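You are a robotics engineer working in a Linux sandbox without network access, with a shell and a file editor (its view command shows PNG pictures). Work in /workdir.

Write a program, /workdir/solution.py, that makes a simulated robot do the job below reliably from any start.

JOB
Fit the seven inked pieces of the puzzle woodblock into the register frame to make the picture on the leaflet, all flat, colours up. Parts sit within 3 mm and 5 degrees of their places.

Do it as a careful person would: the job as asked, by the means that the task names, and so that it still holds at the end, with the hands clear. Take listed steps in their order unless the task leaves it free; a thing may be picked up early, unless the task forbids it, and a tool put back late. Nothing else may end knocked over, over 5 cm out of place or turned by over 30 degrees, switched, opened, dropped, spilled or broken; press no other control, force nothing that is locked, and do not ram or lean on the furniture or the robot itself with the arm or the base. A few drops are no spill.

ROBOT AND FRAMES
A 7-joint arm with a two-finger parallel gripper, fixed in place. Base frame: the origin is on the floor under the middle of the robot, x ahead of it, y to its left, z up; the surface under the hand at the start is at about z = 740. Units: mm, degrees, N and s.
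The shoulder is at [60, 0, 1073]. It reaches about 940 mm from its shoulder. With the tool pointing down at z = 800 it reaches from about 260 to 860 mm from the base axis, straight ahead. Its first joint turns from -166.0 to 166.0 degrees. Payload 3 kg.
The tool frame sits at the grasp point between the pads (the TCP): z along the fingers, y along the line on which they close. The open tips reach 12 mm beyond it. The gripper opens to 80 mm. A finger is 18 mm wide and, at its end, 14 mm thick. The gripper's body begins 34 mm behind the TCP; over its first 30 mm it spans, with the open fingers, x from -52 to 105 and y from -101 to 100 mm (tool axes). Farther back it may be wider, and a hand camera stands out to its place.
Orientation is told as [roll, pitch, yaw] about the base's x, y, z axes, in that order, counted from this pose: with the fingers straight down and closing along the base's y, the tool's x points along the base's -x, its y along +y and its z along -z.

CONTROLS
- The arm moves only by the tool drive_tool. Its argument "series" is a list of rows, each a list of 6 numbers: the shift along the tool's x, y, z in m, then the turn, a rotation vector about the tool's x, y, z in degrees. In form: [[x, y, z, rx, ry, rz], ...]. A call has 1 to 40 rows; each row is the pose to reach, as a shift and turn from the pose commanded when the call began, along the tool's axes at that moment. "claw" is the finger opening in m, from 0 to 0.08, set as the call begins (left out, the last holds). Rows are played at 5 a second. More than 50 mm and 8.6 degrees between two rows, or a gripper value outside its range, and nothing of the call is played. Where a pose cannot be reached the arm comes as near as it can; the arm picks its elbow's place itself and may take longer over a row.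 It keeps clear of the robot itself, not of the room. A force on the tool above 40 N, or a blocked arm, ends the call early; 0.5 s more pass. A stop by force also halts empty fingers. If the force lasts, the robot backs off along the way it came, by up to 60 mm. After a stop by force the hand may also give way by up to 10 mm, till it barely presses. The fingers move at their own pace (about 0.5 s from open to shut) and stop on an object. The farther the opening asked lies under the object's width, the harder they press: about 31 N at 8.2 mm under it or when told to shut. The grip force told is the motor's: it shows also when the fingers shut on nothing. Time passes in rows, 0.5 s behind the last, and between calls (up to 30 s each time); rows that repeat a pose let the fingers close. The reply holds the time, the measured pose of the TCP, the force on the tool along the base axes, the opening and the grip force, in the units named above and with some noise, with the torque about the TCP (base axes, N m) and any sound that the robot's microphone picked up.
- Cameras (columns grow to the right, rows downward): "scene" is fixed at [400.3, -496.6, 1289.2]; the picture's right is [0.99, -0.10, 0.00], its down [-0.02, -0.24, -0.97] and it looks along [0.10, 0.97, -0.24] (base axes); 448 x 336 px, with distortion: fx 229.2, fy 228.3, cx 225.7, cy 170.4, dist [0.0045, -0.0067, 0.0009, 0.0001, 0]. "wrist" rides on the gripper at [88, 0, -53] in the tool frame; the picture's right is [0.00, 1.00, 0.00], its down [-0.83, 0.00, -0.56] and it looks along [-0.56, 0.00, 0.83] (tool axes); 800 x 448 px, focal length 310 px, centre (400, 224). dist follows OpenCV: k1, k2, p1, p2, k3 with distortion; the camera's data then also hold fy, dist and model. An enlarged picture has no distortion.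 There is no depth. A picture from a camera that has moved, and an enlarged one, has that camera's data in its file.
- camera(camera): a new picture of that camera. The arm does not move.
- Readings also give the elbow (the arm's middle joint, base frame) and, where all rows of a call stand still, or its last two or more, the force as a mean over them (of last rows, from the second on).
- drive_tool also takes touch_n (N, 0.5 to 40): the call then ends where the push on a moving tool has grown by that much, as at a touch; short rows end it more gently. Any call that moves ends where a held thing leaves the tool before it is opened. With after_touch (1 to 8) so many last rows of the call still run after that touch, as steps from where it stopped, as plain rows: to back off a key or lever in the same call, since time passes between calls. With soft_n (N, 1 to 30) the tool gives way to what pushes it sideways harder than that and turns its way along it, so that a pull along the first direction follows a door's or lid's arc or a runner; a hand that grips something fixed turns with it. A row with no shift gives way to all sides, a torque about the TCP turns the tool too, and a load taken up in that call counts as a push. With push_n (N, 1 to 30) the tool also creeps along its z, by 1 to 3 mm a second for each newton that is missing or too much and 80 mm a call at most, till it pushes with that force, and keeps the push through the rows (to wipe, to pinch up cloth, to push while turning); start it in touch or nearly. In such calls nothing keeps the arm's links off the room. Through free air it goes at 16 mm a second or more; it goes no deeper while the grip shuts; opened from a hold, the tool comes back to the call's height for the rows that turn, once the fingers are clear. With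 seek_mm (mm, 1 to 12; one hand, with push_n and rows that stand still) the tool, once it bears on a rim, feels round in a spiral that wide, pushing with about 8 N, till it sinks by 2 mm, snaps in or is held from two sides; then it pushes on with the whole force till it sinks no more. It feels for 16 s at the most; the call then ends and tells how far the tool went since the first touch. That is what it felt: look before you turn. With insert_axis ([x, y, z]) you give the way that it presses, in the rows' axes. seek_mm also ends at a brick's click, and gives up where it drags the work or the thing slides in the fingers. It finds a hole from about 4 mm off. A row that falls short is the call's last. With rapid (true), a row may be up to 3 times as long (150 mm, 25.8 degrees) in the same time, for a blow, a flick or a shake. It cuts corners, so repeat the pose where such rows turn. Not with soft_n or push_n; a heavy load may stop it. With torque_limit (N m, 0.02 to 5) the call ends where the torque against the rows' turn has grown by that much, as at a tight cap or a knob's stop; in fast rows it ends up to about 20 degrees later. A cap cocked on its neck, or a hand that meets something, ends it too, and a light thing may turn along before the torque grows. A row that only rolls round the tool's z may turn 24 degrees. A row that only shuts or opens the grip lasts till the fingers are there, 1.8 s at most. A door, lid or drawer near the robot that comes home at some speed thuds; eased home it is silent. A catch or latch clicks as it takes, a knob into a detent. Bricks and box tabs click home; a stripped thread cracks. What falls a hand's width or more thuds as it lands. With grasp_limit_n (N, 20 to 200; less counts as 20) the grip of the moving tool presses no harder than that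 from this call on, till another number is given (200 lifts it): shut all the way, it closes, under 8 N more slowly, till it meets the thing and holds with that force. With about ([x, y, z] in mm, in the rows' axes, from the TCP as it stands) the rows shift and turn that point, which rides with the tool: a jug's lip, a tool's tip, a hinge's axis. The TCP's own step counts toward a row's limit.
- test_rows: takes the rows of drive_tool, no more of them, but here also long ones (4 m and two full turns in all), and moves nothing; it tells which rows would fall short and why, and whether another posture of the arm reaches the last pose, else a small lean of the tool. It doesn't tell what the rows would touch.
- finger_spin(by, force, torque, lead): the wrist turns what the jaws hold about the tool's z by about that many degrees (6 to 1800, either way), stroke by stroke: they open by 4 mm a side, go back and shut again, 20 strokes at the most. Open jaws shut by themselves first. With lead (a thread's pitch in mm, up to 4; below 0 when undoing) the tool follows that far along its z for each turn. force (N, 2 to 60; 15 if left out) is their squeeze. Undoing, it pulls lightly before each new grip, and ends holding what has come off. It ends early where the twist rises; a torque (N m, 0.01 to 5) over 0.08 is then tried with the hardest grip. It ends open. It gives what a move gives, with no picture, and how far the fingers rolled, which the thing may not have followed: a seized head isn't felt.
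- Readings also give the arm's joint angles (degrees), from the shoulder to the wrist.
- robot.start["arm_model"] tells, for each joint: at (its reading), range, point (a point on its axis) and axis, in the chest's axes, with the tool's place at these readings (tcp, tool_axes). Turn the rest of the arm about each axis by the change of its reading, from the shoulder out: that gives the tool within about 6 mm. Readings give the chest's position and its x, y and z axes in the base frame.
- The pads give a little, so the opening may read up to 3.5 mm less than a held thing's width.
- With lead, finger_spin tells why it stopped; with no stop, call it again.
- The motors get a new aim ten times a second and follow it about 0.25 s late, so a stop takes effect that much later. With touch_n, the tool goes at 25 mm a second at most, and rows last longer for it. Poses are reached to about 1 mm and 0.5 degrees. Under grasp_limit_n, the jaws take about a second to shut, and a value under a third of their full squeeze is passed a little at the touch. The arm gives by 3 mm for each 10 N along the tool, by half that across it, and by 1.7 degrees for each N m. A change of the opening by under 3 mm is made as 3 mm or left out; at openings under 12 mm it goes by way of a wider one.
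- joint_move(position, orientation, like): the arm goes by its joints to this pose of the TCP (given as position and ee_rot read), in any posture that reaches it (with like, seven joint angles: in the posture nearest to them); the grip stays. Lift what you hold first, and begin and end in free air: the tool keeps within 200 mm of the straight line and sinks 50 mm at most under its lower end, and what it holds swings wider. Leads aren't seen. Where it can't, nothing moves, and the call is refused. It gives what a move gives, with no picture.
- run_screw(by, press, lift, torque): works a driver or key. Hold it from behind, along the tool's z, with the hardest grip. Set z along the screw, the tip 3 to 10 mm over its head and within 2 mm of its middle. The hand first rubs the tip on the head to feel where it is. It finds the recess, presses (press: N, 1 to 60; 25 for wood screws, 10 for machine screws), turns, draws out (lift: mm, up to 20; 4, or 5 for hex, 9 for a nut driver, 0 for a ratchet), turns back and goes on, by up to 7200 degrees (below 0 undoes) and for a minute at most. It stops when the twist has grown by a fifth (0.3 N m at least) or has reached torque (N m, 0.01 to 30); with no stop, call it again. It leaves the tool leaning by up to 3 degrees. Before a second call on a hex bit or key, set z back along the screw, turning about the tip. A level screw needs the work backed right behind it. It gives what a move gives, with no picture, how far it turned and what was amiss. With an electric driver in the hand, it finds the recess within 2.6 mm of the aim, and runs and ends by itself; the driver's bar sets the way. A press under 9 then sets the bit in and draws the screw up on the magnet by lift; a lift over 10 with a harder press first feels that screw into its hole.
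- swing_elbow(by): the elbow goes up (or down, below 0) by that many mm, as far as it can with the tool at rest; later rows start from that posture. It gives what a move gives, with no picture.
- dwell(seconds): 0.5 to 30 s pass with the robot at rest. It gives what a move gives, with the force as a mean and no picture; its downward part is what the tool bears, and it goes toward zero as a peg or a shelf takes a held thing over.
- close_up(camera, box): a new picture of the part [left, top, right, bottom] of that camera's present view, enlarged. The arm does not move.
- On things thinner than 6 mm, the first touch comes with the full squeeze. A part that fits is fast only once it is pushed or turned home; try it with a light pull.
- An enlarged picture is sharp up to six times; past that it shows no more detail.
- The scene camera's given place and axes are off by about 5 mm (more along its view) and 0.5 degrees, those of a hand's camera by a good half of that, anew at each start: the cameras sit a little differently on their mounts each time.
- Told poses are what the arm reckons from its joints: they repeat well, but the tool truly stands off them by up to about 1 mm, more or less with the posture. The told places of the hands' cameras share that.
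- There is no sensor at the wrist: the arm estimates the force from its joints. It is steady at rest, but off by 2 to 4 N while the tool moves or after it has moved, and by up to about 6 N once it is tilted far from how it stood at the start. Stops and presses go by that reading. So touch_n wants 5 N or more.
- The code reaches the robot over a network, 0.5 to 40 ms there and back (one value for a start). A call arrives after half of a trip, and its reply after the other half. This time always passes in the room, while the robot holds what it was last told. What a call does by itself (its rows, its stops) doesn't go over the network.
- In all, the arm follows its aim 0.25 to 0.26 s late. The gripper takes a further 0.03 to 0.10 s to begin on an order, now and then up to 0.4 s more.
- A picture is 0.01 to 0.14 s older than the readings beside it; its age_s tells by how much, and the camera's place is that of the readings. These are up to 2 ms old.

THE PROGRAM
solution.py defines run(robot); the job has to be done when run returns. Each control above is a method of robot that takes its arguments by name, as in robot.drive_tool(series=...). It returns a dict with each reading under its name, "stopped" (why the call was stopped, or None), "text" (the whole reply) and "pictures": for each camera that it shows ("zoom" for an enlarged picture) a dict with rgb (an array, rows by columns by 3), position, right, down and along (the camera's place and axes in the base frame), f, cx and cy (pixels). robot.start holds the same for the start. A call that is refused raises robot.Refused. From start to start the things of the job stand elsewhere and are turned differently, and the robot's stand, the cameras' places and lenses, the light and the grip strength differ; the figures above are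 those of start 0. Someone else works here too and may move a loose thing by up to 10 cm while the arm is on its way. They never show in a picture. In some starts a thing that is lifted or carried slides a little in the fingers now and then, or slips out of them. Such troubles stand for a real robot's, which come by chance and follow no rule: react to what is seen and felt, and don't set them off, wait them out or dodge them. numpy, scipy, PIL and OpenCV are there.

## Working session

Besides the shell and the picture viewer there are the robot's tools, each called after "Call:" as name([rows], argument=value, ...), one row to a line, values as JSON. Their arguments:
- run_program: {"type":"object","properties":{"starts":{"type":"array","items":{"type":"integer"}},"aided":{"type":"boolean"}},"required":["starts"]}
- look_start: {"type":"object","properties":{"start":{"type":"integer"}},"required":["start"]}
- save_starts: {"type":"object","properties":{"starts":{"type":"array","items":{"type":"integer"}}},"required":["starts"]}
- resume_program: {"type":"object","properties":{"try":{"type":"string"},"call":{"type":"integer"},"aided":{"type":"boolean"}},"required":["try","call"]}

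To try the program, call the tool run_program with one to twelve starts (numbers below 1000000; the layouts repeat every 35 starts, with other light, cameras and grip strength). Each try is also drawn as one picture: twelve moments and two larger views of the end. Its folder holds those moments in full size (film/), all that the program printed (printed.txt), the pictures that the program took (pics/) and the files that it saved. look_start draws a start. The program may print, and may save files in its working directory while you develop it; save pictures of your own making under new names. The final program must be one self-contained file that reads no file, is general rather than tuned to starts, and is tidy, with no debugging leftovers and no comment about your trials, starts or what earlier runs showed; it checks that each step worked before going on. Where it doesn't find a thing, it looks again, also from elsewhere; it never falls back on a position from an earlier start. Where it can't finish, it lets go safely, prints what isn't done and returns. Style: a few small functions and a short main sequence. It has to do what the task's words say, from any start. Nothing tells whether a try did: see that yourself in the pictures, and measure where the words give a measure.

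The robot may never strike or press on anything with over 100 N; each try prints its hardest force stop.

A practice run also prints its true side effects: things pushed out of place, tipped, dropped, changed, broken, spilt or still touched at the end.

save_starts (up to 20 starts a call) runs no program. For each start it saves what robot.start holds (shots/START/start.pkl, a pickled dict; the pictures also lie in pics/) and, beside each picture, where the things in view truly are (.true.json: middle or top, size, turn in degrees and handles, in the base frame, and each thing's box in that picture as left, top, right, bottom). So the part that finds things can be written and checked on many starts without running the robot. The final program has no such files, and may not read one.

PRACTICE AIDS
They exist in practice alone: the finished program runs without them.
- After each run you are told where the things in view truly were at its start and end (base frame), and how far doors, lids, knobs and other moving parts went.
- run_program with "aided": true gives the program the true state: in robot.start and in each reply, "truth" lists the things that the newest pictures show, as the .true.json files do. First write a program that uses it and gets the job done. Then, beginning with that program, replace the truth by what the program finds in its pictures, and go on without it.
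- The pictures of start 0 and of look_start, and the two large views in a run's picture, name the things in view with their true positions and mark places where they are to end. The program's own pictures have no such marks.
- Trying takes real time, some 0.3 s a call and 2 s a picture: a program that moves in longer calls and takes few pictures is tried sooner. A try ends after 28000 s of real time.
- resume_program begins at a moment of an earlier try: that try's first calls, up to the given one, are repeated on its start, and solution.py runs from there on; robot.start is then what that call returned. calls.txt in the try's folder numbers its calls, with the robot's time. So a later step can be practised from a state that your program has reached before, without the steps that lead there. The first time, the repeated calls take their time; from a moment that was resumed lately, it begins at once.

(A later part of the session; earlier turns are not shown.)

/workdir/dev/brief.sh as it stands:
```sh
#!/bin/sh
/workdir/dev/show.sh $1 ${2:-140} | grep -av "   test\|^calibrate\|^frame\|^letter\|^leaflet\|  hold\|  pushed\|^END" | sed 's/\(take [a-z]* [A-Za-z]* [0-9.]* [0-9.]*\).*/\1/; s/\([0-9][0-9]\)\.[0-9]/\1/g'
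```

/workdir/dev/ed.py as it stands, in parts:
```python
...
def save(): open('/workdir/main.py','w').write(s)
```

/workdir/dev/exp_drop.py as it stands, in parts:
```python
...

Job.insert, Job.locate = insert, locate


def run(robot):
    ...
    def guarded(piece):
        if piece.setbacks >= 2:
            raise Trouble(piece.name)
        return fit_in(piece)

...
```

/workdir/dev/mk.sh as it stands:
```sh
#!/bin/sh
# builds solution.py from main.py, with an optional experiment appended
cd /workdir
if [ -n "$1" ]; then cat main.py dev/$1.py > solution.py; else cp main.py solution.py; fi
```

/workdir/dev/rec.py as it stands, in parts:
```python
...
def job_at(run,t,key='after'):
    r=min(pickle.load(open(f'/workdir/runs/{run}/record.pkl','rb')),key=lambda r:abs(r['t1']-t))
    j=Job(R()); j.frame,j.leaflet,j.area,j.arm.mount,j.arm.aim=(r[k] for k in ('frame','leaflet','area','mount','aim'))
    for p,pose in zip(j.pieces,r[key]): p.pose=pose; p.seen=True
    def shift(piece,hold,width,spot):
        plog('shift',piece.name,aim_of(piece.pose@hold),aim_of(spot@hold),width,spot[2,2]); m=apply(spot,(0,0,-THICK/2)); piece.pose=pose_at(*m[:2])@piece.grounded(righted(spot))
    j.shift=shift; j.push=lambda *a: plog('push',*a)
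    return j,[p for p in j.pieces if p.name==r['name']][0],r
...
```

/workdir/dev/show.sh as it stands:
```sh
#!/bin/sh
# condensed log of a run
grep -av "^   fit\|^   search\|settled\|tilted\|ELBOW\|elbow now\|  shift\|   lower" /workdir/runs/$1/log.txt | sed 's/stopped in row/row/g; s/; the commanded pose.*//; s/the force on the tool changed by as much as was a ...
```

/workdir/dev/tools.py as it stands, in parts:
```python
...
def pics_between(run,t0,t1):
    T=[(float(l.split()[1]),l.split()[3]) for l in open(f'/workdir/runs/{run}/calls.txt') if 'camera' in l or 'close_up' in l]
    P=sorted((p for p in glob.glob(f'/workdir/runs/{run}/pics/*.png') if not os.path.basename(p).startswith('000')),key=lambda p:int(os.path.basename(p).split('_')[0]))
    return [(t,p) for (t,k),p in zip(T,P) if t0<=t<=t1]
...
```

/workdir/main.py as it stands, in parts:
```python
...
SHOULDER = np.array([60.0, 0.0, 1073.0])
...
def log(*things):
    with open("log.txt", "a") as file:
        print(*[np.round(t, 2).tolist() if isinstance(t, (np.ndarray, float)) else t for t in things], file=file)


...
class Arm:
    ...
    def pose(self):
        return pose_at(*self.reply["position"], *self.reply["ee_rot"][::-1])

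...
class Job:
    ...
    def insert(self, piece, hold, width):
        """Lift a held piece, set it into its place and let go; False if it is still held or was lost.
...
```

Call:
resume_program(try="026_start0", call=360)

```text
start 0: the program ran to its end; ended at 529 s after 4 calls; force stops 0; side effects: none; picture: runs/027_start0/film.png
truly, at the start (base frame, mm): sea piece middle [519.0, 252.0, 752.0], turned 51.0 degrees; hull piece middle [151.0, 408.0, 752.0], turned -141.0 degrees; sail piece middle [631.0, 380.0, 752.0], turned 50.0 degrees; headland piece middle [141.0, 625.0, 752.0], turned 144.0 degrees; sun piece middle [789.0, 328.0, 752.0], turned -119.0 degrees; sky piece middle [149.0, 786.0, 752.0], turned 144.0 degrees; cloud piece middle [277.0, 690.0, 752.0], turned 74.0 degrees
truly, at the end (base frame, mm): sea piece middle [355.0, 354.0, 823.0], turned 122.0 degrees; hull piece middle [428.0, 495.0, 761.0], turned -48.0 degrees; sail piece middle [631.0, 380.0, 752.0], turned 50.0 degrees; headland piece middle [141.0, 625.0, 752.0], turned 144.0 degrees; sun piece middle [789.0, 328.0, 752.0], turned -119.0 degrees; sky piece middle [149.0, 786.0, 752.0], turned 144.0 degrees; cloud piece middle [277.0, 690.0, 752.0], turned 74.0 degrees
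[163.7, -19.4, -107.1, 124.3, 154.9, -32.5, -185.4] [352.1 345.6 963.   77.7 -19.6  -3.1]
[49.7, -17.8, -0.1, 127.5, 0.2, 78.2, -0.1] [3.3800e+02 3.2800e+02 1.1301e+03 4.9600e+01 7.9000e+00 3.0000e-01] time_s: 525.3
position: [338.0, 328.0, 1130.1]
ee_rot: [0.3, 7.9, 49.6]
ft_force: [1.0, 2.4, -0.5]
moment: [-0.26, 0.4, -0.21]
grip_width: 48.1
finger_force: 0.0
joint angles: [49.7, -17.8, -0.1, 127.
[14.4, -20.8, -30.3, 126.9, -9.8, 79.3, 9.0] [ 4.654e+02 -1.469e+02  1.132e+03 -2.000e+01  7.800e+00 -2.000e-01] [0. 0. 0. 0. 0. 0.]
```

```bash
cd /workdir && cp main.py dev/main_v27.py && python3 - <<'EOF'
s=open('dev/exp_drop.py').read()
s=s.replace('''Job.insert, Job.locate = insert, locate
''','''_rearrange = Job.rearrange


def rearrange(self, piece):
    if np.hypot(*piece.pose[:2, 3] - SHOULDER[:2]) > 800 and not hasattr(piece, "raked"):
        piece.raked = True
        return False
    return _rearrange(self, piece)


Job.insert, Job.locate, Job.rearrange = insert, locate, rearrange
''')
s=s.replace("if piece.setbacks >= 2:","if max(p.setbacks for p in job.pieces) >= 2:")
open('dev/exp_drop.py','w').write(s)
EOF
dev/mk.sh exp_drop
```

```text
(no output)
```

Call:
run_program(starts=[0,4,6,8,13,16,5,1,10,28,29,31])

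```text
start 0: the program ran to its end; ended at 1378 s after 819 calls; force stops 0; side effects: none; picture: runs/028_start0/film.png
truly, at the start (base frame, mm): sea piece middle [519.0, 252.0, 752.0], turned 51.0 degrees; hull piece middle [151.0, 408.0, 752.0], turned -141.0 degrees; sail piece middle [631.0, 380.0, 752.0], turned 50.0 degrees; headland piece middle [141.0, 625.0, 752.0], turned 144.0 degrees; sun piece middle [789.0, 328.0, 752.0], turned -119.0 degrees; sky piece middle [149.0, 786.0, 752.0], turned 144.0 degrees; cloud piece middle [277.0, 690.0, 752.0], turned 74.0 degrees
truly, at the end (base frame, mm): sea piece middle [445.0, 463.0, 761.0], turned -39.0 degrees; hull piece middle [436.0, 494.0, 761.0], turned -39.0 degrees; sail piece middle [465.0, 531.0, 761.0], turned -39.0 degrees; headland piece middle [503.0, 463.0, 761.0], turned -39.0 degrees; sun piece middle [517.0, 485.0, 761.0], turned -39.0 degrees; sky piece middle [515.0, 492.0, 761.0], turned -39.0 degrees; cloud piece middle [442.0, 540.0, 761.0], turned -40.0 degrees; leaflet middle [599.0, 778.0, 873.0], turned -39.0 degrees
[]

start 4: the program ran to its end; ended at 1470 s after 869 calls; force stops 0; side effects: none; picture: runs/028_start4/film.png
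truly, at the start (base frame, mm): sea piece middle [697.0, 152.0, 752.0], turned 29.0 degrees; hull piece middle [328.0, 405.0, 752.0], turned 17.0 degrees; sail piece middle [644.0, 537.0, 752.0], turned -146.0 degrees; headland piece middle [252.0, 694.0, 752.0], turned 26.0 degrees; sun piece middle [420.0, 337.0, 752.0], turned 59.0 degrees; sky piece middle [487.0, 674.0, 752.0], turned 97.0 degrees; cloud piece middle [314.0, 596.0, 752.0], turned 97.0 degrees
truly, at the end (base frame, mm): sea piece middle [501.0, 387.0, 761.0], turned -51.0 degrees; hull piece middle [498.0, 419.0, 761.0], turned -51.0 degrees; sail piece middle [534.0, 450.0, 761.0], turned -50.0 degrees; headland piece middle [557.0, 375.0, 761.0], turned -50.0 degrees; sun piece middle [576.0, 393.0, 761.0], turned -51.0 degrees; sky piece middle [575.0, 401.0, 761.0], turned -50.0 degrees; cloud piece middle [513.0, 465.0, 761.0], turned -50.0 degrees; leaflet middle [779.0, 616.0, 873.0], turned -51.0 degrees
[]

start 6: the program ran to its end; ended at 1028 s after 650 calls; force stops 0; side effects: none; picture: runs/028_start6/film.png
truly, at the start (base frame, mm): sea piece middle [407.0, -171.0, 752.0], turned 158.0 degrees; hull piece middle [448.0, 54.0, 752.0], turned -115.0 degrees; sail piece middle [773.0, -257.0, 752.0], turned -165.0 degrees; headland piece middle [543.0, 331.0, 752.0], turned 152.0 degrees; sun piece middle [673.0, -187.0, 752.0], turned 45.0 degrees; sky piece middle [738.0, 37.0, 752.0], turned 94.0 degrees; cloud piece middle [689.0, 418.0, 752.0], turned -143.0 degrees
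truly, at the end (base frame, mm): sea piece middle [544.0, 103.0, 761.0], turned -91.0 degrees; hull piece middle [562.0, 129.0, 761.0], turned -90.0 degrees; sail piece middle [610.0, 129.0, 761.0], turned -91.0 degrees; headland piece middle [579.0, 58.0, 761.0], turned -91.0 degrees; sun piece middle [607.0, 59.0, 761.0], turned -90.0 degrees; sky piece middle [611.0, 65.0, 761.0], turned -91.0 degrees; cloud piece middle [603.0, 154.0, 761.0], turned -91.0 degrees; leaflet middle [904.0, 98.0, 873.0], turned -91.0 degrees
[]

start 8: the program ran to its end; ended at 1396 s after 842 calls; force stops 0; side effects: none; picture: runs/028_start8/film.png
truly, at the start (base frame, mm): sea piece middle [649.0, -298.0, 752.0], turned 93.0 degrees; hull piece middle [765.0, -2.0, 752.0], turned 75.0 degrees; sail piece middle [744.0, -213.0, 752.0], turned 48.0 degrees; headland piece middle [415.0, 35.0, 752.0], turned -29.0 degrees; sun piece middle [548.0, -151.0, 752.0], turned 43.0 degrees; sky piece middle [579.0, 277.0, 752.0], turned 98.0 degrees; cloud piece middle [703.0, 304.0, 752.0], turned -67.0 degrees
truly, at the end (base frame, mm): sea piece middle [559.0, 46.0, 761.0], turned -85.0 degrees; hull piece middle [574.0, 74.0, 761.0], turned -86.0 degrees; sail piece middle [622.0, 78.0, 761.0], turned -85.0 degrees; headland piece middle [598.0, 4.0, 761.0], turned -85.0 degrees; sun piece middle [624.0, 8.0, 761.0], turned -84.0 degrees; sky piece middle [628.0, 15.0, 761.0], turned -85.0 degrees; cloud piece middle [613.0, 102.0, 761.0], turned -86.0 degrees; leaflet middle [914.0, 71.0, 873.0], turned -83.0 degrees
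[]

start 13: the program ran to its end; ended at 1276 s after 778 calls; force stops 0; side effects: none; picture: runs/028_start13/film.png
truly, at the start (base frame, mm): sea piece middle [716.0, -165.0, 752.0], turned 38.0 degrees; hull piece middle [485.0, 108.0, 752.0], turned -2.0 degrees; sail piece middle [437.0, -2.0, 752.0], turned 30.0 degrees; headland piece middle [618.0, 240.0, 752.0], turned 168.0 degrees; sun piece middle [553.0, -226.0, 752.0], turned 44.0 degrees; sky piece middle [637.0, 384.0, 752.0], turned 138.0 degrees; cloud piece middle [893.0, 274.0, 752.0], turned -46.0 degrees
truly, at the end (base frame, mm): sea piece middle [600.0, 17.0, 761.0], turned -94.0 degrees; hull piece middle [619.0, 43.0, 761.0], turned -94.0 degrees; sail piece middle [667.0, 41.0, 761.0], turned -94.0 degrees; headland piece middle [633.0, -30.0, 761.0], turned -94.0 degrees; sun piece middle [659.0, -28.0, 761.0], turned -94.0 degrees; sky piece middle [664.0, -23.0, 761.0], turned -94.0 degrees; cloud piece middle [662.0, 65.0, 761.0], turned -95.0 degrees; leaflet middle [947.0, -77.0, 873.0], turned -92.0 degrees
[]

start 16: the program ran to its end; ended at 1177 s after 723 calls; force stops 0; side effects: none; picture: runs/028_start16/film.png
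truly, at the start (base frame, mm): sea piece middle [654.0, 294.0, 752.0], turned 23.0 degrees; hull piece middle [304.0, 549.0, 752.0], turned -56.0 degrees; sail piece middle [363.0, 362.0, 752.0], turned -90.0 degrees; headland piece middle [432.0, 629.0, 752.0], turned -111.0 degrees; sun piece middle [647.0, 487.0, 752.0], turned 90.0 degrees; sky piece middle [365.0, 702.0, 752.0], turned -143.0 degrees; cloud piece middle [471.0, 781.0, 752.0], turned 162.0 degrees
truly, at the end (base frame, mm): sea piece middle [479.0, 410.0, 761.0], turned -47.0 degrees; hull piece middle [473.0, 441.0, 761.0], turned -47.0 degrees; sail piece middle [507.0, 474.0, 761.0], turned -47.0 degrees; headland piece middle [536.0, 402.0, 761.0], turned -46.0 degrees; sun piece middle [555.0, 421.0, 761.0], turned -47.0 degrees; sky piece middle [553.0, 429.0, 761.0], turned -47.0 degrees; cloud piece middle [485.0, 486.0, 761.0], turned -47.0 degrees; leaflet middle [741.0, 657.0, 873.0], turned -47.0 degrees
[]

start 5: the program ran to its end; ended at 1431 s after 687 calls; force stops 0; side effects: none; picture: runs/028_start5/film.png
truly, at the start (base frame, mm): sea piece middle [294.0, -413.0, 752.0], turned -27.0 degrees; hull piece middle [494.0, -477.0, 752.0], turned 111.0 degrees; sail piece middle [433.0, -780.0, 752.0], turned -153.0 degrees; headland piece middle [467.0, -369.0, 752.0], turned 41.0 degrees; sun piece middle [175.0, -640.0, 752.0], turned -55.0 degrees; sky piece middle [577.0, -562.0, 752.0], turned -158.0 degrees; cloud piece middle [605.0, -367.0, 752.0], turned -162.0 degrees
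truly, at the end (base frame, mm): sea piece middle [294.0, -413.0, 752.0], turned -27.0 degrees; hull piece middle [380.0, -555.0, 761.0], turned -150.0 degrees; sail piece middle [433.0, -780.0, 752.0], turned -153.0 degrees; headland piece middle [467.0, -369.0, 752.0], turned 41.0 degrees; sun piece middle [175.0, -640.0, 752.0], turned -55.0 degrees; sky piece middle [577.0, -562.0, 752.0], turned -158.0 degrees; cloud piece middle [605.0, -367.0, 752.0], turned -162.0 degrees; leaflet middle [569.0, -870.0, 873.0], turned -141.0 degrees
STUCK sea
['hull', 'sea', 'headland', 'sail', 'sky', 'sun', 'cloud']

start 1: the program ran to its end; ended at 932 s after 555 calls; force stops 2, the hardest at 72 N; side effects: none; picture: runs/028_start1/film.png
truly, at the start (base frame, mm): sea piece middle [600.0, 150.0, 752.0], turned -6.0 degrees; hull piece middle [391.0, 665.0, 752.0], turned -90.0 degrees; sail piece middle [813.0, 190.0, 752.0], turned -145.0 degrees; headland piece middle [286.0, 723.0, 752.0], turned -37.0 degrees; sun piece middle [805.0, 287.0, 752.0], turned -97.0 degrees; sky piece middle [502.0, 727.0, 752.0], turned 105.0 degrees; cloud piece middle [414.0, 438.0, 752.0], turned -83.0 degrees
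truly, at the end (base frame, mm): sea piece middle [581.0, 395.0, 761.0], turned -51.0 degrees; hull piece middle [578.0, 427.0, 761.0], turned -52.0 degrees; headland piece middle [320.0, 300.0, 750.0], turned 120.0 degrees; sun piece middle [805.0, 287.0, 752.0], turned -97.0 degrees; sky piece middle [502.0, 727.0, 752.0], turned 105.0 degrees; cloud piece middle [407.0, 447.0, 752.0], turned -79.0 degrees
STUCK sail
['headland', 'sail', 'sky', 'sun', 'cloud']

start 10: the program ran to its end; ended at 1348 s after 703 calls; force stops 0; side effects: none; picture: runs/028_start10/film.png
truly, at the start (base frame, mm): sea piece middle [522.0, 222.0, 752.0], turned 162.0 degrees; sail piece middle [817.0, 183.0, 752.0], turned 153.0 degrees; sun piece middle [648.0, 261.0, 752.0], turned -64.0 degrees; sky piece middle [477.0, 737.0, 752.0], turned 146.0 degrees
truly, at the end (base frame, mm): sea piece middle [522.0, 222.0, 752.0], turned 162.0 degrees; hull piece middle [377.0, 314.0, 752.0], turned -22.0 degrees; headland piece middle [279.0, 506.0, 752.0], turned -65.0 degrees; sky piece middle [477.0, 737.0, 752.0], turned 146.0 degrees; cloud piece middle [253.0, 644.0, 752.0], turned -163.0 degrees; leaflet middle [732.0, 557.0, 873.0], turned -50.0 degrees
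STUCK sea
['hull', 'sea', 'headland', 'sail', 'sky', 'sun', 'cloud']

start 28: the program ran to its end; ended at 1281 s after 744 calls; force stops 0; side effects: none; picture: runs/028_start28/film.png
truly, at the start (base frame, mm): sea piece middle [189.0, -808.0, 752.0], turned 113.0 degrees; hull piece middle [531.0, -244.0, 752.0], turned 52.0 degrees; sail piece middle [221.0, -436.0, 752.0], turned 144.0 degrees; headland piece middle [336.0, -289.0, 752.0], turned -2.0 degrees; sun piece middle [385.0, -673.0, 752.0], turned -24.0 degrees; sky piece middle [618.0, -343.0, 752.0], turned 45.0 degrees; cloud piece middle [460.0, -130.0, 752.0], turned 101.0 degrees
truly, at the end (base frame, mm): sea piece middle [390.0, -451.0, 761.0], turned -130.0 degrees; hull piece middle [421.0, -442.0, 761.0], turned -130.0 degrees; sail piece middle [458.0, -471.0, 761.0], turned -130.0 degrees; headland piece middle [389.0, -508.0, 761.0], turned -130.0 degrees; sun piece middle [410.0, -523.0, 761.0], turned -129.0 degrees; sky piece middle [418.0, -520.0, 761.0], turned -130.0 degrees; cloud piece middle [470.0, -448.0, 761.0], turned -130.0 degrees; leaflet middle [654.0, -609.0, 873.0], turned -124.0 degrees
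[]

start 29: the program ran to its end; ended at 1017 s after 637 calls; force stops 0; side effects: none; picture: runs/028_start29/film.png
truly, at the start (base frame, mm): sea piece middle [445.0, -22.0, 752.0], turned 139.0 degrees; hull piece middle [520.0, 314.0, 752.0], turned -97.0 degrees; sail piece middle [764.0, -178.0, 752.0], turned -150.0 degrees; headland piece middle [608.0, 374.0, 752.0], turned 169.0 degrees; sun piece middle [444.0, -149.0, 752.0], turned 98.0 degrees; sky piece middle [675.0, 559.0, 752.0], turned 148.0 degrees; cloud piece middle [749.0, 345.0, 752.0], turned 167.0 degrees
truly, at the end (base frame, mm): sea piece middle [574.0, 89.0, 761.0], turned -88.0 degrees; hull piece middle [590.0, 116.0, 761.0], turned -88.0 degrees; sail piece middle [638.0, 119.0, 761.0], turned -87.0 degrees; headland piece middle [611.0, 46.0, 761.0], turned -87.0 degrees; sun piece middle [638.0, 48.0, 761.0], turned -89.0 degrees; sky piece middle [642.0, 55.0, 761.0], turned -87.0 degrees; cloud piece middle [630.0, 144.0, 761.0], turned -88.0 degrees; leaflet middle [930.0, 56.0, 873.0], turned -89.0 degrees
[]

start 31: the program ran to its end; ended at 1494 s after 895 calls; force stops 0; side effects: none; picture: runs/028_start31/film.png
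truly, at the start (base frame, mm): sea piece middle [517.0, 538.0, 752.0], turned -66.0 degrees; hull piece middle [828.0, 243.0, 752.0], turned 115.0 degrees; sail piece middle [655.0, 396.0, 752.0], turned -64.0 degrees; headland piece middle [790.0, -177.0, 752.0], turned -51.0 degrees; sun piece middle [570.0, 181.0, 752.0], turned 144.0 degrees; sky piece middle [611.0, -143.0, 752.0], turned -78.0 degrees; cloud piece middle [730.0, -309.0, 752.0], turned -56.0 degrees; relief ink tin middle [328.0, -218.0, 767.0], turned 112.0 degrees; relief ink tin middle [347.0, -339.0, 775.0], turned 96.0 degrees; leaflet middle [389.0, 141.0, 873.0], turned 93.0 degrees
truly, at the end (base frame, mm): sea piece middle [729.0, 157.0, 761.0], turned 89.0 degrees; hull piece middle [711.0, 131.0, 761.0], turned 89.0 degrees; sail piece middle [663.0, 129.0, 761.0], turned 90.0 degrees; headland piece middle [694.0, 203.0, 761.0], turned 89.0 degrees; sun piece middle [669.0, 200.0, 761.0], turned 90.0 degrees; sky piece middle [664.0, 194.0, 761.0], turned 90.0 degrees; cloud piece middle [670.0, 105.0, 761.0], turned 89.0 degrees; leaflet middle [381.0, 141.0, 873.0], turned 94.0 degrees
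[]
```

```bash
cd /workdir; dev/brief.sh 028_start5 | head -16; echo ====; dev/brief.sh 028_start10 | head -22; echo ====; dev/brief.sh 028_start1 160 | tail -n +14 | head -40; echo ====; for s in 0 4 6 8 13 16 28 29 31; do dev/brief.sh 028_start$s 120 | grep -a -B1 -A2 "rake"; done | cut -c1-100
```

```text
FRAME [369 -622 761 -141 0 0] LEAFLET [512 -821 740 -141 0 0]
LOCATED hull [493 -477 763 111 0 0]  t 60
  take hull True 22 23
DROP hull 6 45
  LOST hull [370 -574 828] 86
   body hull 0.7 [373 -566 763]
LOCATED hull [373 -566 763 47 4.4 -90]  t 135
  rake hull [380 -621 781 -61 0 0] [349 -582 781 -61 0 0]
  NA [349 -582 781 -61 0 0] [5.1 -6.6 4.0 -0.1 -0.6 0.1] row 17: TOUCH
   body hull 0.7 [368 -551 762]
LOCATED hull [370 -549 761 -148 -0.2 89]  t 189
  rake hull [362 -602 776 -60 0 0] [337 -559 776 -60 0 0]
  NA [337 -559 776 -60 0 0] [19 -31 2.8 0.1 -0.6 -0.1] row 8: TOUCH
   body hull 0.7 [368 -550 763]
LOCATED hull [368 -550 763 -146 1.3 89]  t 245
  rake hull [362 -604 779 -60 0 0] [336 -561 779 -60 0 0]
====
FRAME [494 441 761 -46 0 0] LEAFLET [667 500 740 -49 0 0]
LOCATED hull [312 384 763 -7.0 0 0]  t 58
  moved? 0
LOCATED hull [300 435 763 -8.4 0 0]  t 72
  take hull True 22 23
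DROP hull 20 35
  LOST hull [456 451 824] 89
   body hull 0.8 [459 466 763]
LOCATED hull [457 467 759 -31 -0.1 -89]  t 153
  fetch hull up 0 -> 0 [451 458 763 148 0 0] -> [366 359 754 148 0 0] 23
  take hull True 23 23
  NA [366 359 754 148 0 0] [-0.4 0.5 0.4 -0.1 0.1 -0.1] row 6: TOUCH
LOCATED hull [372 369 750 -31 0.1 -89]  t 211
  topple hull [379 381 767 238 0 0] [359 348 782 238 0 0]
   body hull 0.8 [362 353 751]
LOCATED hull [362 353 751 -31 0 -89]  t 265
  topple hull [370 365 767 238 0 0] [350 332 782 238 0 0]
   body hull 0.8 [355 340 751]
LOCATED hull [355 340 751 -30 0.1 -89]  t 324
  fetch hull up 0 -> 0 [349 330 754 149 0 0] -> [324 361 754 149 0 0] 23
  take hull True 23 23
   body hull 0.8 [329 371 752]
====
  take sea True 34 34
LOCATED sea [580 390 772 -51 0 0]  t 241
LOCATED headland [287 716 763 -37 0 0]  t 247
  take headland True 27 28
DROP headland 20 0
  LOST headland [658 437 808] 269
   body headland 0.6 [662 387 768]
LOCATED headland [662 387 768 -2.3 3.2 93]  t 318
  fetch headland up 0 -> 0 [662 398 783 177 0 -3.0] -> [520 305 771 222 0 0] 23
  take headland True 23 23
  NA [520 305 771 222 0 0] [0.6 0 5.6 0.1 -0.2 -0.2] row 4: TOUCH
LOCATED headland [531 298 756 42 2.7 89]  t 381
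  topple headland [540 288 775 132 0 0] [515 316 787 132 0 0]
LOCATED headland [506 327 763 33 0 0]  t 401
  take headland True 27 28
  NA [627 382 784 -44 -1.5 0] [2.3 -0.1 7.7 0.1 0 0.2] row 11: TOUCH
  NA [500 320 770 39 -0.2 0.2] [0.1 0 16 0 0.2 0] row 3: TOUCH
  push hull 162 1.5
  after push hull [0 0.4 -0.1 -1.1 0 0]
SETBACK headland
LOCATED sea [523 343 739 -52 0 -179]  t 479
  rake sea [592 273 767 36 0 0] [557 278 767 36 0 0]
LOCATED sea [506 356 739 -57 0 -179]  t 513
  fetch sea up -1.0 -> -1.0 [504 353 760 122 0 0] -> [478 226 761 122 0 0] 39
  moved? 0.6
LOCATED sea [506 356 739 -57 0 -179]  t 535
  fetch sea up -1.0 -> -1.0 [504 353 760 122 0 0] -> [478 226 761 122 0 0] 39
  moved? 0.6
  NA [504 353 781 122 0 0] [-0.5 0 16 0 0.3 0.2] row 2: FORCE 72 N 
  NA [504 353 760 122 0 0] [-0.4 0.1 37 0 0.3 0.2] row 2: TOUCH
  take sea False 52 39
LOCATED sea [506 356 739 -57 0 -179]  t 561
  fetch sea up -1.0 -> -1.0 [504 353 760 -57 0 0] -> [478 226 761 -57 0 0] 39
  moved? 0.6
  NA [504 353 781 -57 0 0] [0 0.6 16 0 0.2 0] row 2: FORCE 51 N 
  NA [504 353 760 -57 0 0] [0 0.5 37 0 0.2 0] row 2: TOUCH
  take sea False 49 39
LOCATED sea [506 356 739 -57 0 -179]  t 587
  fetch sea up -1.0 -> -1.0 [533 309 760 122 0 0] -> [507 181 761 122 0 0] 39
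  moved? 0.5
====
LOCATED cloud [520 653 739 43 0 179]  t 992
  rake cloud [523 688 764 234 42 0] [500 644 764 234 42 0]
LOCATED cloud [505 620 739 46 0 -179]  t 1027
  rake cloud [542 644 764 234 35 0] [519 600 764 234 35 0]
  NA [519 600 764 234 35 0] [17 33 1.9 0.4 0.6 0.3] row 7: TOUCH
LOCATED cloud [502 616 739 41 0 -180]  t 1059
  rake cloud [542 638 765 234 25 0] [518 595 765 234 25 0]
  NA [518 595 765 234 25 0] [22 37 0.4 -0.3 -0.1 -0.2] row 5: TOUCH
LOCATED cloud [503 616 739 40 0 179]  t 1090
  rake cloud [544 637 765 234 25 0] [518 594 765 234 25 0]
  NA [518 594 765 234 25 0] [22 35 3.5 0 0.6 0.4] row 6: TOUCH
LOCATED cloud [506 617 739 34 0 179]  t 1120
  rake cloud [549 633 765 234 25 0] [522 591 765 234 25 0]
  NA [522 591 765 234 25 0] [23 34 3.3 -0.1 0.6 0] row 6: TOUCH
LOCATED cloud [509 617 739 30 0 179]  t 1151
LOCATED cloud [892 285 763 -45 0 0]  t 1073
  rake cloud [872 234 766 198 25 0] [840 250 766 198 25 0]
LOCATED cloud [886 292 763 -60 0 0]  t 1102
  fetch cloud up 1.0 -> 1.0 [860 283 761 29 -25 0] -> [730 284 761 29 -24 0] 29
LOCATED headland [745 416 739 138 0 179]  t 298
  rake headland [779 421 766 31 -15 0] [737 394 766 31 -15 0]
LOCATED headland [711 397 740 124 0 179]  t 319
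  fetch headland up -1.0 -> -1.0 [713 391 761 -65 0 0] -> [689 359 761 -65 0 0] 28
--
LOCATED cloud [478 770 763 162 0 0]  t 1016
  rake cloud [449 797 764 241 42 0] [456 758 764 241 42 0]
LOCATED cloud [487 749 763 170 0 0]  t 1046
  fetch cloud up 1.0 -> 1.0 [483 729 761 230 25 0] -> [419 616 761 230 24 0] 49
LOCATED sky [673 547 763 147 0 0]  t 601
  rake sky [729 584 763 221 46 0] [697 546 763 221 46 0]
  NA [729 584 763 221 46 0] [0.2 -0.3 5.6 0 -0.2 0.3] row 7: TOUCH
LOCATED sky [673 547 763 147 0 0]  t 624
LOCATED hull [826 243 762 115 0 0]  t 56
  rake hull [849 259 766 197 15 0] [803 241 766 197 15 0]
LOCATED hull [787 225 763 90 0 0]  t 87
  fetch hull up 1.0 -> 1.0 [784 227 761 10 0 0] -> [800 98 761 10 0 0] 67
--
LOCATED sky [851 213 763 158 0 0]  t 1165
  rake sky [900 172 765 195 35 0] [852 171 765 195 35 0]
LOCATED sky [826 227 763 129 0 0]  t 1195
  take sky True 21 22
```

```bash
cd /workdir && grep -a -n "push hull 162" runs/028_start1/log.txt; grep -a -B42 -A60 "push hull 162" runs/028_start1/log.txt | grep -a "sea\|headland\|search\|SETB\|push" | sed 's/\(\.[0-9][0-9]\)[0-9]*/\1/g' | cut -c1-120 | head -50; python3 - <<'EOF'
import sys; sys.path.insert(0,'dev')
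from tools import *
P=pics_between('028_start1',415,480); print([(t,os.path.basename(p)) for t,p in P])
ims=[np.array(Image.open(p).convert('RGB').resize((520,291))) for t,p in P][:9]
ims+=[ims[0]*0]*(9-len(ims))
Image.fromarray(np.vstack([np.hstack(ims[i:i+3]) for i in (0,3,6)])).save('dev/v.png')
EOF
```

```text
251:  push hull 162 1.57
   search (65, 1, 55) 763.1 0.1 502.65 442.46 300
   search (62, 5, 23) 763.1 0.5 617.85 442.46 180
   search (40, -18, 13) 763.1 0.71 507.45 327.26 36
   fit headland 1 sight 1.0 share 0.98 rms 0.45 shift [-0.39, 0.33, -0.81, -2.97, -1.14, 0.99]
   fit headland 1 sight 1.0 share 0.98 rms 0.45 shift [-0.15, -0.23, 0.14, 0.03, -0.02, 0.02]
LOCATED headland [506.91, 327.36, 763.24, 33.07, -0.03, 0.01] offset [-44.1, -130.52, -8.86, 84.11, -0.03, 0.01] t 401.9
   fit headland 1 sight 1.0 share 1.0 rms 0.69 shift [-0.5, -0.28, 0.07, 0.18, -0.08, 0.02]
  take headland True 27.9 28.8 31.2 [0.16, -0.31, 0.31, -0.05, -0.19, 0.13]
   fit headland 1 sight 0.52 share 1.0 rms 0.55 shift [1.5, -0.44, -1.5, -0.68, 1.56, -0.03]
   fit sea 1 sight 0.48 share 1.0 rms 0.28 shift [-0.25, 0.12, -0.06, -0.01, -0.03, -0.03]
   fit sea 2 sight 1.0 share 0.32 rms 1.07 shift [-2.12, 2.81, -3.99, -3.14, -5.15, 10.42]
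   search (31, 15, -35) 763.1 0.01 725.22 473.05 90
   search (31, 15, -35) 772.1 0.01 669.22 308.25 12
   search (31, 15, -35) 784.1 0.03 507.62 471.45 240
   search (31, 15, -35) 795.2 0.05 514.02 471.45 246
   search (62, 5, 23) 763.1 0.44 525.22 343.45 126
   fit sea 2 sight 0.46 share 0.76 rms 0.55 shift [-0.62, 0.04, 0.73, 2.19, -0.24, -0.2]
   fit sea 2 sight 0.46 share 0.76 rms 0.6 shift [-0.69, -0.14, 0.08, -0.29, 0.01, -0.01]
   search (62, 5, 23) 772.1 0.46 534.82 341.85 126
   fit sea 2 sight 0.46 share 0.76 rms 0.56 shift [-10.16, 1.65, -8.22, 2.21, -0.29, -0.19]
   fit sea 2 sight 0.46 share 0.76 rms 0.62 shift [-0.75, -0.15, 0.08, -0.31, 0.01, -0.01]
   search (62, 5, 23) 784.1 0.32 550.82 338.65 126
   fit sea 2 sight 0.68 share 0.44 rms 1.54 shift [-6.14, 4.26, -5.27, 3.55, -5.69, 1.8]
   search (62, 5, 23) 795.2 0.26 552.42 351.45 132
   fit sea 2 sight 0.74 share 0.4 rms 0.87 shift [1.52, 2.21, -2.11, -3.68, -7.78, 5.97]
  push hull 162 1.57
  pushed [-0.77, 0.36, -0.6, 0.24, 0.1, 0.1]
  after push hull [0.0, 0.46, -0.19, -1.11, 0.01, -0.04]
SETBACK headland
   fit headland 1 sight 1.0 share 1.0 rms 0.48 shift [5.08, 3.6, 4.39, -0.85, -2.02, -0.12]
   search (40, -18, 13) 763.1 0.53 528.71 343.35 42
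   fit headland 1 sight 1.0 share 1.0 rms 0.49 shift [-16.88, -13.02, 20.62, -9.45, -1.91, 0.34]
   search (62, 5, 23) 763.1 0.68 491.91 388.15 318
   fit headland 1 sight 1.0 share 0.49 rms 1.19 shift [-8.68, -20.86, 21.88, -3.83, 8.38, -12.45]
   search (78, 1, 8) 763.1 0.09 664.71 208.95 354
   search (62, 5, 23) 763.1 0.65 554.31 301.75 30
   search (57, 29, 3) 763.1 0.03 659.91 468.15 270
   search (62, 5, 23) 763.1 0.46 515.91 440.95 132
   search (65, 1, 55) 763.1 0.09 499.91 453.75 270
   search (62, 5, 23) 763.1 0.64 480.71 399.35 222
   fit sea 1 sight 1.0 share 0.8 rms 0.37 shift [-0.7, 0.06, -0.31, -0.62, -0.84, -0.32]
   fit sea 1 sight 1.0 share 0.79 rms 0.43 shift [-0.1, -0.28, -0.13, 0.48, -0.04, -0.01]
   search (31, 15, -35) 763.1 0.21 381.51 453.75 354
   search (62, 5, 23) 763.1 0.55 523.91 343.35 126
   fit sea 1 sight 1.0 share 0.8 rms 0.36 shift [-0.7, 0.06, -0.23, 1.28, -0.82, -0.36]
   fit sea 1 sight 1.0 share 0.79 rms 0.43 shift [-0.1, -0.28, -0.13, 0.48, -0.04, -0.01]
LOCATED sea [523.11, 343.13, 739.87, -52.24, -0.03, -179.98] offset [0.4, -73.21, -32.23, -1.19, -0.03, -179.98] t 479.4
  rake sea [592.4, 273.25, 767.02, 36.54, 0.0, 0.0] [557.0, 278.13, 767.02, 36.54, 0.0, 0.0]
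  pushed [-0.2, 0.27, -0.22, 0.26, 0.0, -0.3]
   fit headland 1 sight 1.0 share 0.21 rms 1.35 shift [-20.2, -13.77, 34.59, 6.27, 8.28, 10.62]
[(416.6, '302_zoom.png'), (416.7, '303_wrist.png'), (432.6, '312_zoom.png'), (444.4, '322_zoom.png'), (450.2, '326_zoom.png'), (467.8, '338_zoom.png'), (473.6, '342_zoom.png'), (479.4, '346_wrist.png')]
```

View /workdir/dev/v.png

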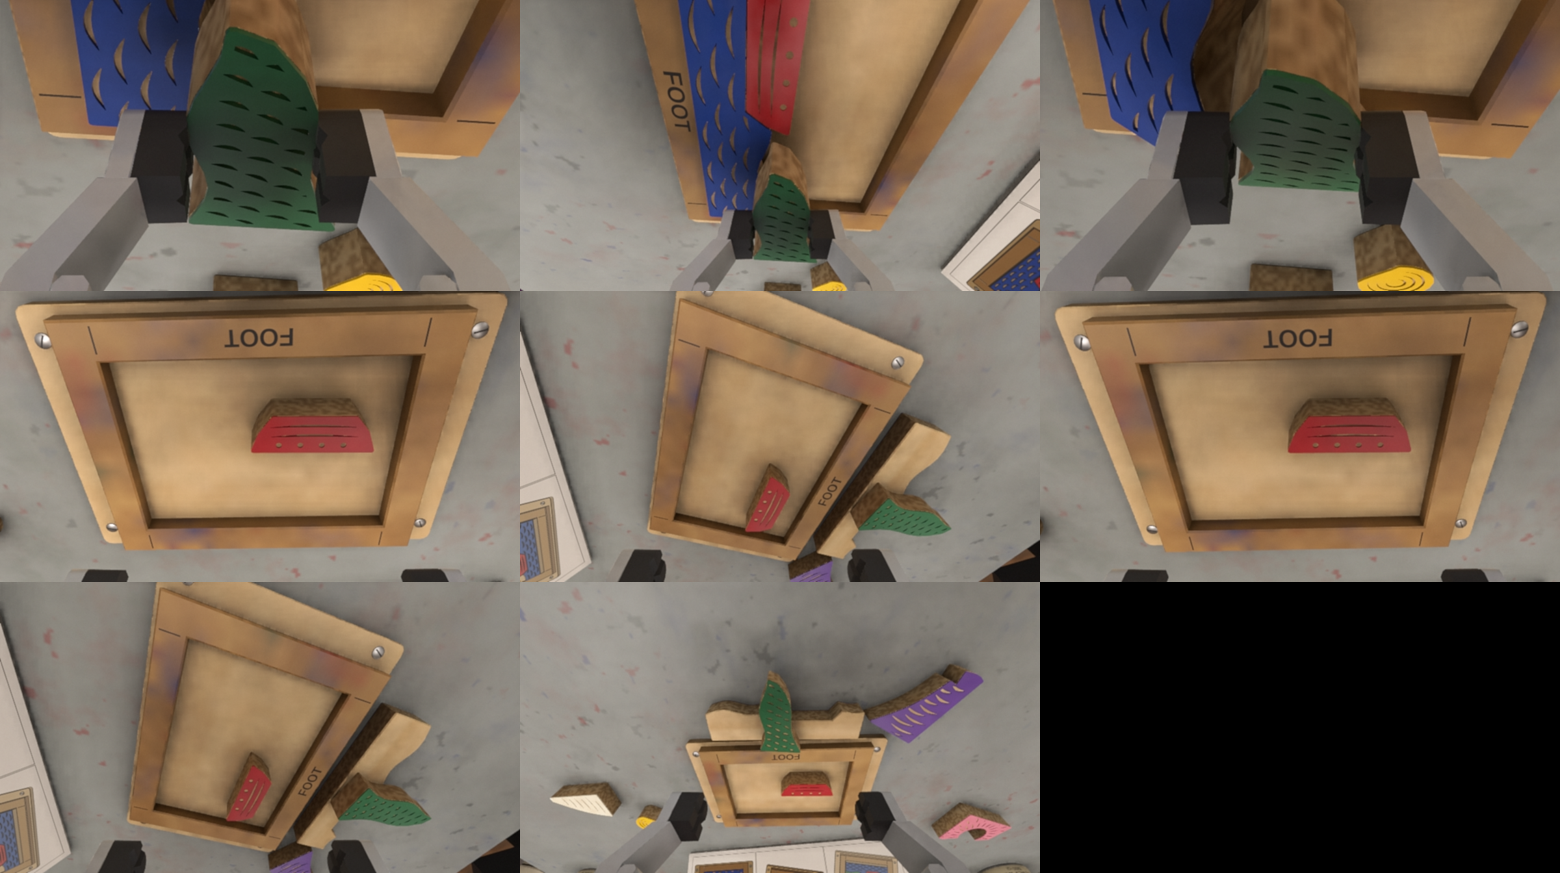

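```bash
cd /workdir && sed -n 214,232p runs/028_start1/log.txt | sed 's/\(\.[0-9][0-9]\)[0-9]*/\1/g; s/stopped in row/row/g; s/the force on the tool changed by as much as was asked/TOUCH/; s/(the readings.*measured one//' | cut -c1-200; echo; for d in runs/02[4-8]_start*; do grep -a -A9 "take headland True" $d/log.txt | grep -a "  hold\|  shift" | tr '\n' ' ' | sed 's/\(\.[0-9]\)[0-9]*/\1/g; s/,//g; s/  hold/\n/g' ; done | head -40
```

```text
   fit cloud 1 sight 1.0 share 0.97 rms 0.32 shift [-0.09, -0.0, -0.27, 0.23, 0.25, 0.36]
   fit cloud 1 sight 1.0 share 0.98 rms 0.32 shift [-0.07, -0.15, 0.09, -0.29, 0.0, 0.03]
   search (40, -18, 13) 763.1 0.71 507.45 327.26 36
   fit headland 1 sight 1.0 share 0.98 rms 0.45 shift [-0.39, 0.33, -0.81, -2.97, -1.14, 0.99]
   fit headland 1 sight 1.0 share 0.98 rms 0.45 shift [-0.15, -0.23, 0.14, 0.03, -0.02, 0.02]
LOCATED headland [506.91, 327.36, 763.24, 33.07, -0.03, 0.01] offset [-44.1, -130.52, -8.86, 84.11, -0.03, 0.01] t 401.9
   fit headland 1 sight 1.0 share 1.0 rms 0.69 shift [-0.5, -0.28, 0.07, 0.18, -0.08, 0.02]
   settled 0 [-0.12, -0.2, 0.01, -0.15, 0.11, 0.03]
  take headland True 27.9 28.8 31.2 [0.16, -0.31, 0.31, -0.05, -0.19, 0.13]
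  ELBOW [242.9, 218.9, 1231.0] [629.01, 380.3, 809.2, -45.04, 0.0, 0.0]
   fit headland 1 sight 0.52 share 1.0 rms 0.55 shift [1.5, -0.44, -1.5, -0.68, 1.56, -0.03]
  hold [-10.08, -2.03, 8.46, 6.68, -1.56, 0.01]
   fit hull 1 sight 0.77 share 1.0 rms 0.45 shift [-0.04, 0.1, 0.28, -0.08, 0.02, 0.01]
   fit sea 1 sight 0.48 share 1.0 rms 0.28 shift [-0.25, 0.12, -0.06, -0.01, -0.03, -0.03]
  shift 769.1 [2.03, 2.5] 2.04
   settled 3 [-0.23, 0.12, -0.36, -0.03, -0.14, 0.09]
   lower [0.27, 0.02, 0.94, 0.07, -0.04, 0.09] [0.1, -5.0, 2.5]
  NOT ARRIVED [627.77, 382.23, 784.95, -44.37, -1.56, 0.01] [2.33, -0.13, 7.75, 0.17, -0.04, 0.29] row 11: TOUCH; the commanded pose now lies on the row's line, as far along as the tool got [2.7, -2.6
   lower [2.33, -0.13, 7.75, 0.17, -0.04, 0.29] [2.7, -2.6, 1.0]


 [-9.8 -2.5 6.0 -173.5 0.0 -0.0]   shift 769.1 [2.4 3.5] 1.9 
 [-8.7 -2.3 8.2 6.1 0.9 0.3]   shift 769.1 [2.3 3.5] 2.0 
 [-9.6 -2.5 6.7 -174.1 -0.2 0.0]   shift 769.1 [3.2 3.2] 2.0 
 [-10.2 -2.3 7.1 -173.8 -0.2 -0.0]   shift 769.1 [1.9 2.1] 2.0 
 [-10.0 -2.5 6.8 -174.2 -0.1 0.0]   shift 769.1 [0.8 2.6] 2.0 
 [-9.6 -2.2 8.8 6.3 1.1 0.0]   shift 769.1 [2.8 2.5] 2.0 
 [-9.5 -2.3 6.4 -173.7 -0.0 -0.0]   shift 769.1 [1.6 2.6] 2.0 
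 [-9.0 -2.4 8.6 6.5 1.1 0.2]   shift 769.1 [1.8 2.5] 1.9 
 [-9.4 -1.8 8.1 6.0 1.0 -0.1]   shift 769.1 [2.3 2.9] 2.0 
 [-9.1 -2.3 8.1 6.5 1.0 0.1]   shift 769.1 [2.1 3.5] 2.0 
 [20.2 -0.2 7.3 -157.0 0.0 -0.0]   shift 769.1 [2.4 2.3] 2.0 
 [-9.0 -2.0 9.4 6.5 1.2 -0.0]   shift 769.1 [1.6 2.1] 2.0 
 [-10.1 -2.4 6.3 -173.9 0.1 -0.0]   shift 769.1 [1.9 2.5] 2.0 
 [-9.0 -2.2 6.9 -173.8 -0.5 -0.0]   shift 769.1 [1.6 2.5] 1.9 
 [-9.1 -2.1 9.1 6.1 0.9 0.0]   shift 769.1 [2.7 3.1] 2.0 
 [-8.0 -2.2 9.4 6.2 1.0 0.1]   shift 769.1 [1.9 2.1] 2.0 
 [-10.2 -2.3 6.4 -173.8 -0.4 0.0]   shift 769.1 [1.2 1.6] 2.0 
 [-10.5 -2.5 7.0 -172.8 3.2 0.0]   shift 769.1 [2.1 3.2] 2.0 
 [-9.5 -2.1 8.7 6.1 1.3 -0.1]   shift 769.1 [2.2 2.4] 2.0 
 [-10.0 -1.9 9.3 7.5 -2.9 0.0]   shift 769.1 [2.1 2.8] 2.0 
 [-8.9 -2.2 8.4 6.0 1.2 -0.0]   shift 769.1 [2.1 3.0] 2.0 
 [-9.6 -2.3 8.3 6.6 0.8 0.1]   shift 769.1 [-0.5 2.1] 2.0 
 [-8.7 -2.0 8.5 6.3 0.8 0.2]   shift 769.1 [2.9 2.5] 2.0 
 [-10.0 -2.4 8.7 7.5 -2.7 0.0]   shift 769.1 [2.3 2.6] 2.0 
 [20.6 0.6 7.8 -157.6 -3.9 0.1]   shift 769.1 [2.1 1.7] 2.0 
 [-9.4 -2.4 6.0 -174.0 -0.4 -0.0]   shift 769.1 [2.4 2.6] 2.0 
 [20.3 0.3 7.5 22.6 0.1 -0.2]   shift 769.1 [2.6 1.5] 2.0 
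 [-9.4 -2.3 6.4 -173.9 0.2 -0.0]   shift 769.1 [2.3 2.8] 2.0 
 [-9.0 -2.4 8.5 6.3 0.9 0.2]   shift 769.1 [2.1 3.4] 2.0 
 [20.4 0.2 6.9 -156.1 -0.2 0.1]   shift 769.1 [-0.2 0.5] 2.0 
 [-9.8 -2.3 8.4 6.3 1.5 0.2]   shift 769.1 [-0.1 0.7] 2.0 
 [-10.0 -2.0 8.4 6.6 -1.5 0.0]   shift 769.1 [2.0 2.5] 2.0 
 [-9.2 -1.6 7.9 6.3 1.1 -0.2]   shift 769.1 [1.1 0.5] 2.0 
 [-8.5 -1.8 8.1 5.8 0.9 0.2]   shift 769.1 [2.8 4.6] 2.0 
 [-9.4 -2.3 7.7 6.5 0.9 0.0]   shift 769.1 [1.7 2.5] 2.0 
 [-9.1 -2.0 8.0 6.4 1.3 0.0]   shift 769.1 [2.3 3.0] 2.0 
 [-9.3 -2.1 8.6 6.6 0.9 -0.0]   shift 769.1 [0.8 1.0] 2.0 
 [-9.0 -2.3 7.8 5.9 0.6 0.1]   shift 769.1 [2.0 3.1] 2.0 
 [-9.6 -2.0 6.1 -174.1 -0.4 0.0]   shift 769.1 [2.1 2.4] 2.0 
```

```bash
cd /workdir && sed -n 233,236p runs/028_start1/log.txt | cut -c1-160; grep -a -A14 "^302 " runs/028_start1/calls.txt | tr '\n' ';'; echo; python3 - <<'EOF'
import glob,re,numpy as np
# first 'lower' of each insertion: z error and force
rows=[]
for f in glob.glob('runs/02[4-8]_start*/log.txt'):
    L=open(f).read().split('\n'); name=None
    for i,l in enumerate(L):
        if l.startswith('  take'): name=l.split()[1]
        if l.startswith('   lower') and 'settled' in L[i-1]:
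            e,F=[eval(x) for x in re.findall(r'\[.*?\]',l)]
            nxt=L[i+1].startswith('   lower')
            e2,F2=[eval(x) for x in re.findall(r'\[.*?\]',L[i+1] if nxt else L[i+2])][:2] if (nxt or L[i+2].startswith('   lower')) else ([9]*6,[0]*3)
            rows.append((f[5:-8],name,e[2],np.hypot(*F[:2]),nxt,np.hypot(*e2[:2]),e2[2],np.hypot(*F2[:2])))
print(len(rows), 'z1',np.percentile([r[2] for r in rows],[5,50,95,99]).round(2),'F1',np.percentile([r[3] for r in rows],[50,95,99]).round(1),'xy2',np.percentile([r[5] for r in rows],[50,95,99]).round(2),'F2',np.percentile([r[7] for r in rows],[50,95,99]).round(1))
for r in rows:
    if not r[4]: print(r[0],r[1],np.round(r[2:],1))
EOF
```

```text
  NOT ARRIVED [500.8, 320.1, 770.1, 39.4, -0.2, 0.2] [0.1, 0.0, 16.3, 0.0, 0.2, 0.0] stopped in row 3: the force on the tool changed by as much as was asked; th
   fit hull 2 sight 1.0 share 1.0 rms 0.35 shift [-0.15, 1.38, -0.19, -0.78, 0.81, -0.43]
   fit hull 2 sight 1.0 share 1.0 rms 0.5 shift [-0.02, 0.01, 0.09, -0.08, 0.04, -0.01]
   fit sea 2 sight 1.0 share 0.32 rms 1.07 shift [-2.12, 2.81, -3.99, -3.14, -5.15, 10.42]
302 477.6 s drive_tool;303 478.7 s drive_tool;304 479.4 s drive_tool;305 479.4 s camera;306 497.6 s drive_tool;307 498.9 s drive_tool;308 500.2 s drive_tool;309 502.3 s drive_tool;310 505.6 s drive_tool;311 508.2 s drive_tool;312 509.1 s drive_tool;313 511.0 s drive_tool;314 512.1 s drive_tool;315 513.2 s drive_tool;316 513.2 s camera;
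281 z1 [-0.45  0.07  0.66  3.59] F1 [1.3 3.1 4.1] xy2 [0.36 0.85 1.13] F2 [1.3 3.1 4.1]
028_start1 headland [0.9 5.  0.  2.3 7.8 3.7]
026_start2 sail [-0.1  1.5  0.   1.   1.7  1.9]
025_start67 cloud [ 4.1  4.1  0.   0.6 11.9  3.4]
025_start67 cloud [ 3.6  2.7  0.   1.3 11.3  1.9]
025_start67 cloud [ 3.4  3.6  0.   0.7 11.   2.2]
025_start67 cloud [ 3.8  3.1  0.   0.3 11.5  2.8]
025_start67 cloud [3.3 3.5 0.  0.9 9.4 1.8]
025_start67 cloud [ 3.6  3.3  0.   1.3 12.3  2.1]
025_start67 cloud [-0.3  2.2  0.   0.5  7.8  2.6]
025_start67 cloud [0.6 1.3 0.  0.5 7.9 0.9]
025_start67 cloud [0.3 1.6 0.  0.7 7.5 1.3]
025_start67 cloud [-0.3  1.9  0.   0.9  5.2  1.3]
025_start67 cloud [-0.1  2.9  0.   0.6  5.3  2.1]
025_start67 cloud [0.1 1.9 0.  0.3 5.5 1.6]
025_start67 cloud [-0.1  0.2  0.   0.3  5.6  2. ]
025_start67 cloud [-0.1  2.4  0.   0.4  5.7  2.1]
025_start67 cloud [0.  2.1 0.  0.4 5.6 2.3]
025_start67 cloud [0.2 1.8 0.  0.3 5.5 2.5]
025_start67 cloud [0.1 1.1 0.  0.1 5.6 1.7]
025_start67 cloud [0.4 1.8 0.  0.1 5.1 1.1]
025_start67 cloud [-0.2  1.7  0.   0.4  4.7  2.3]
025_start67 cloud [0.4 1.6 0.  1.1 5.9 2. ]
```

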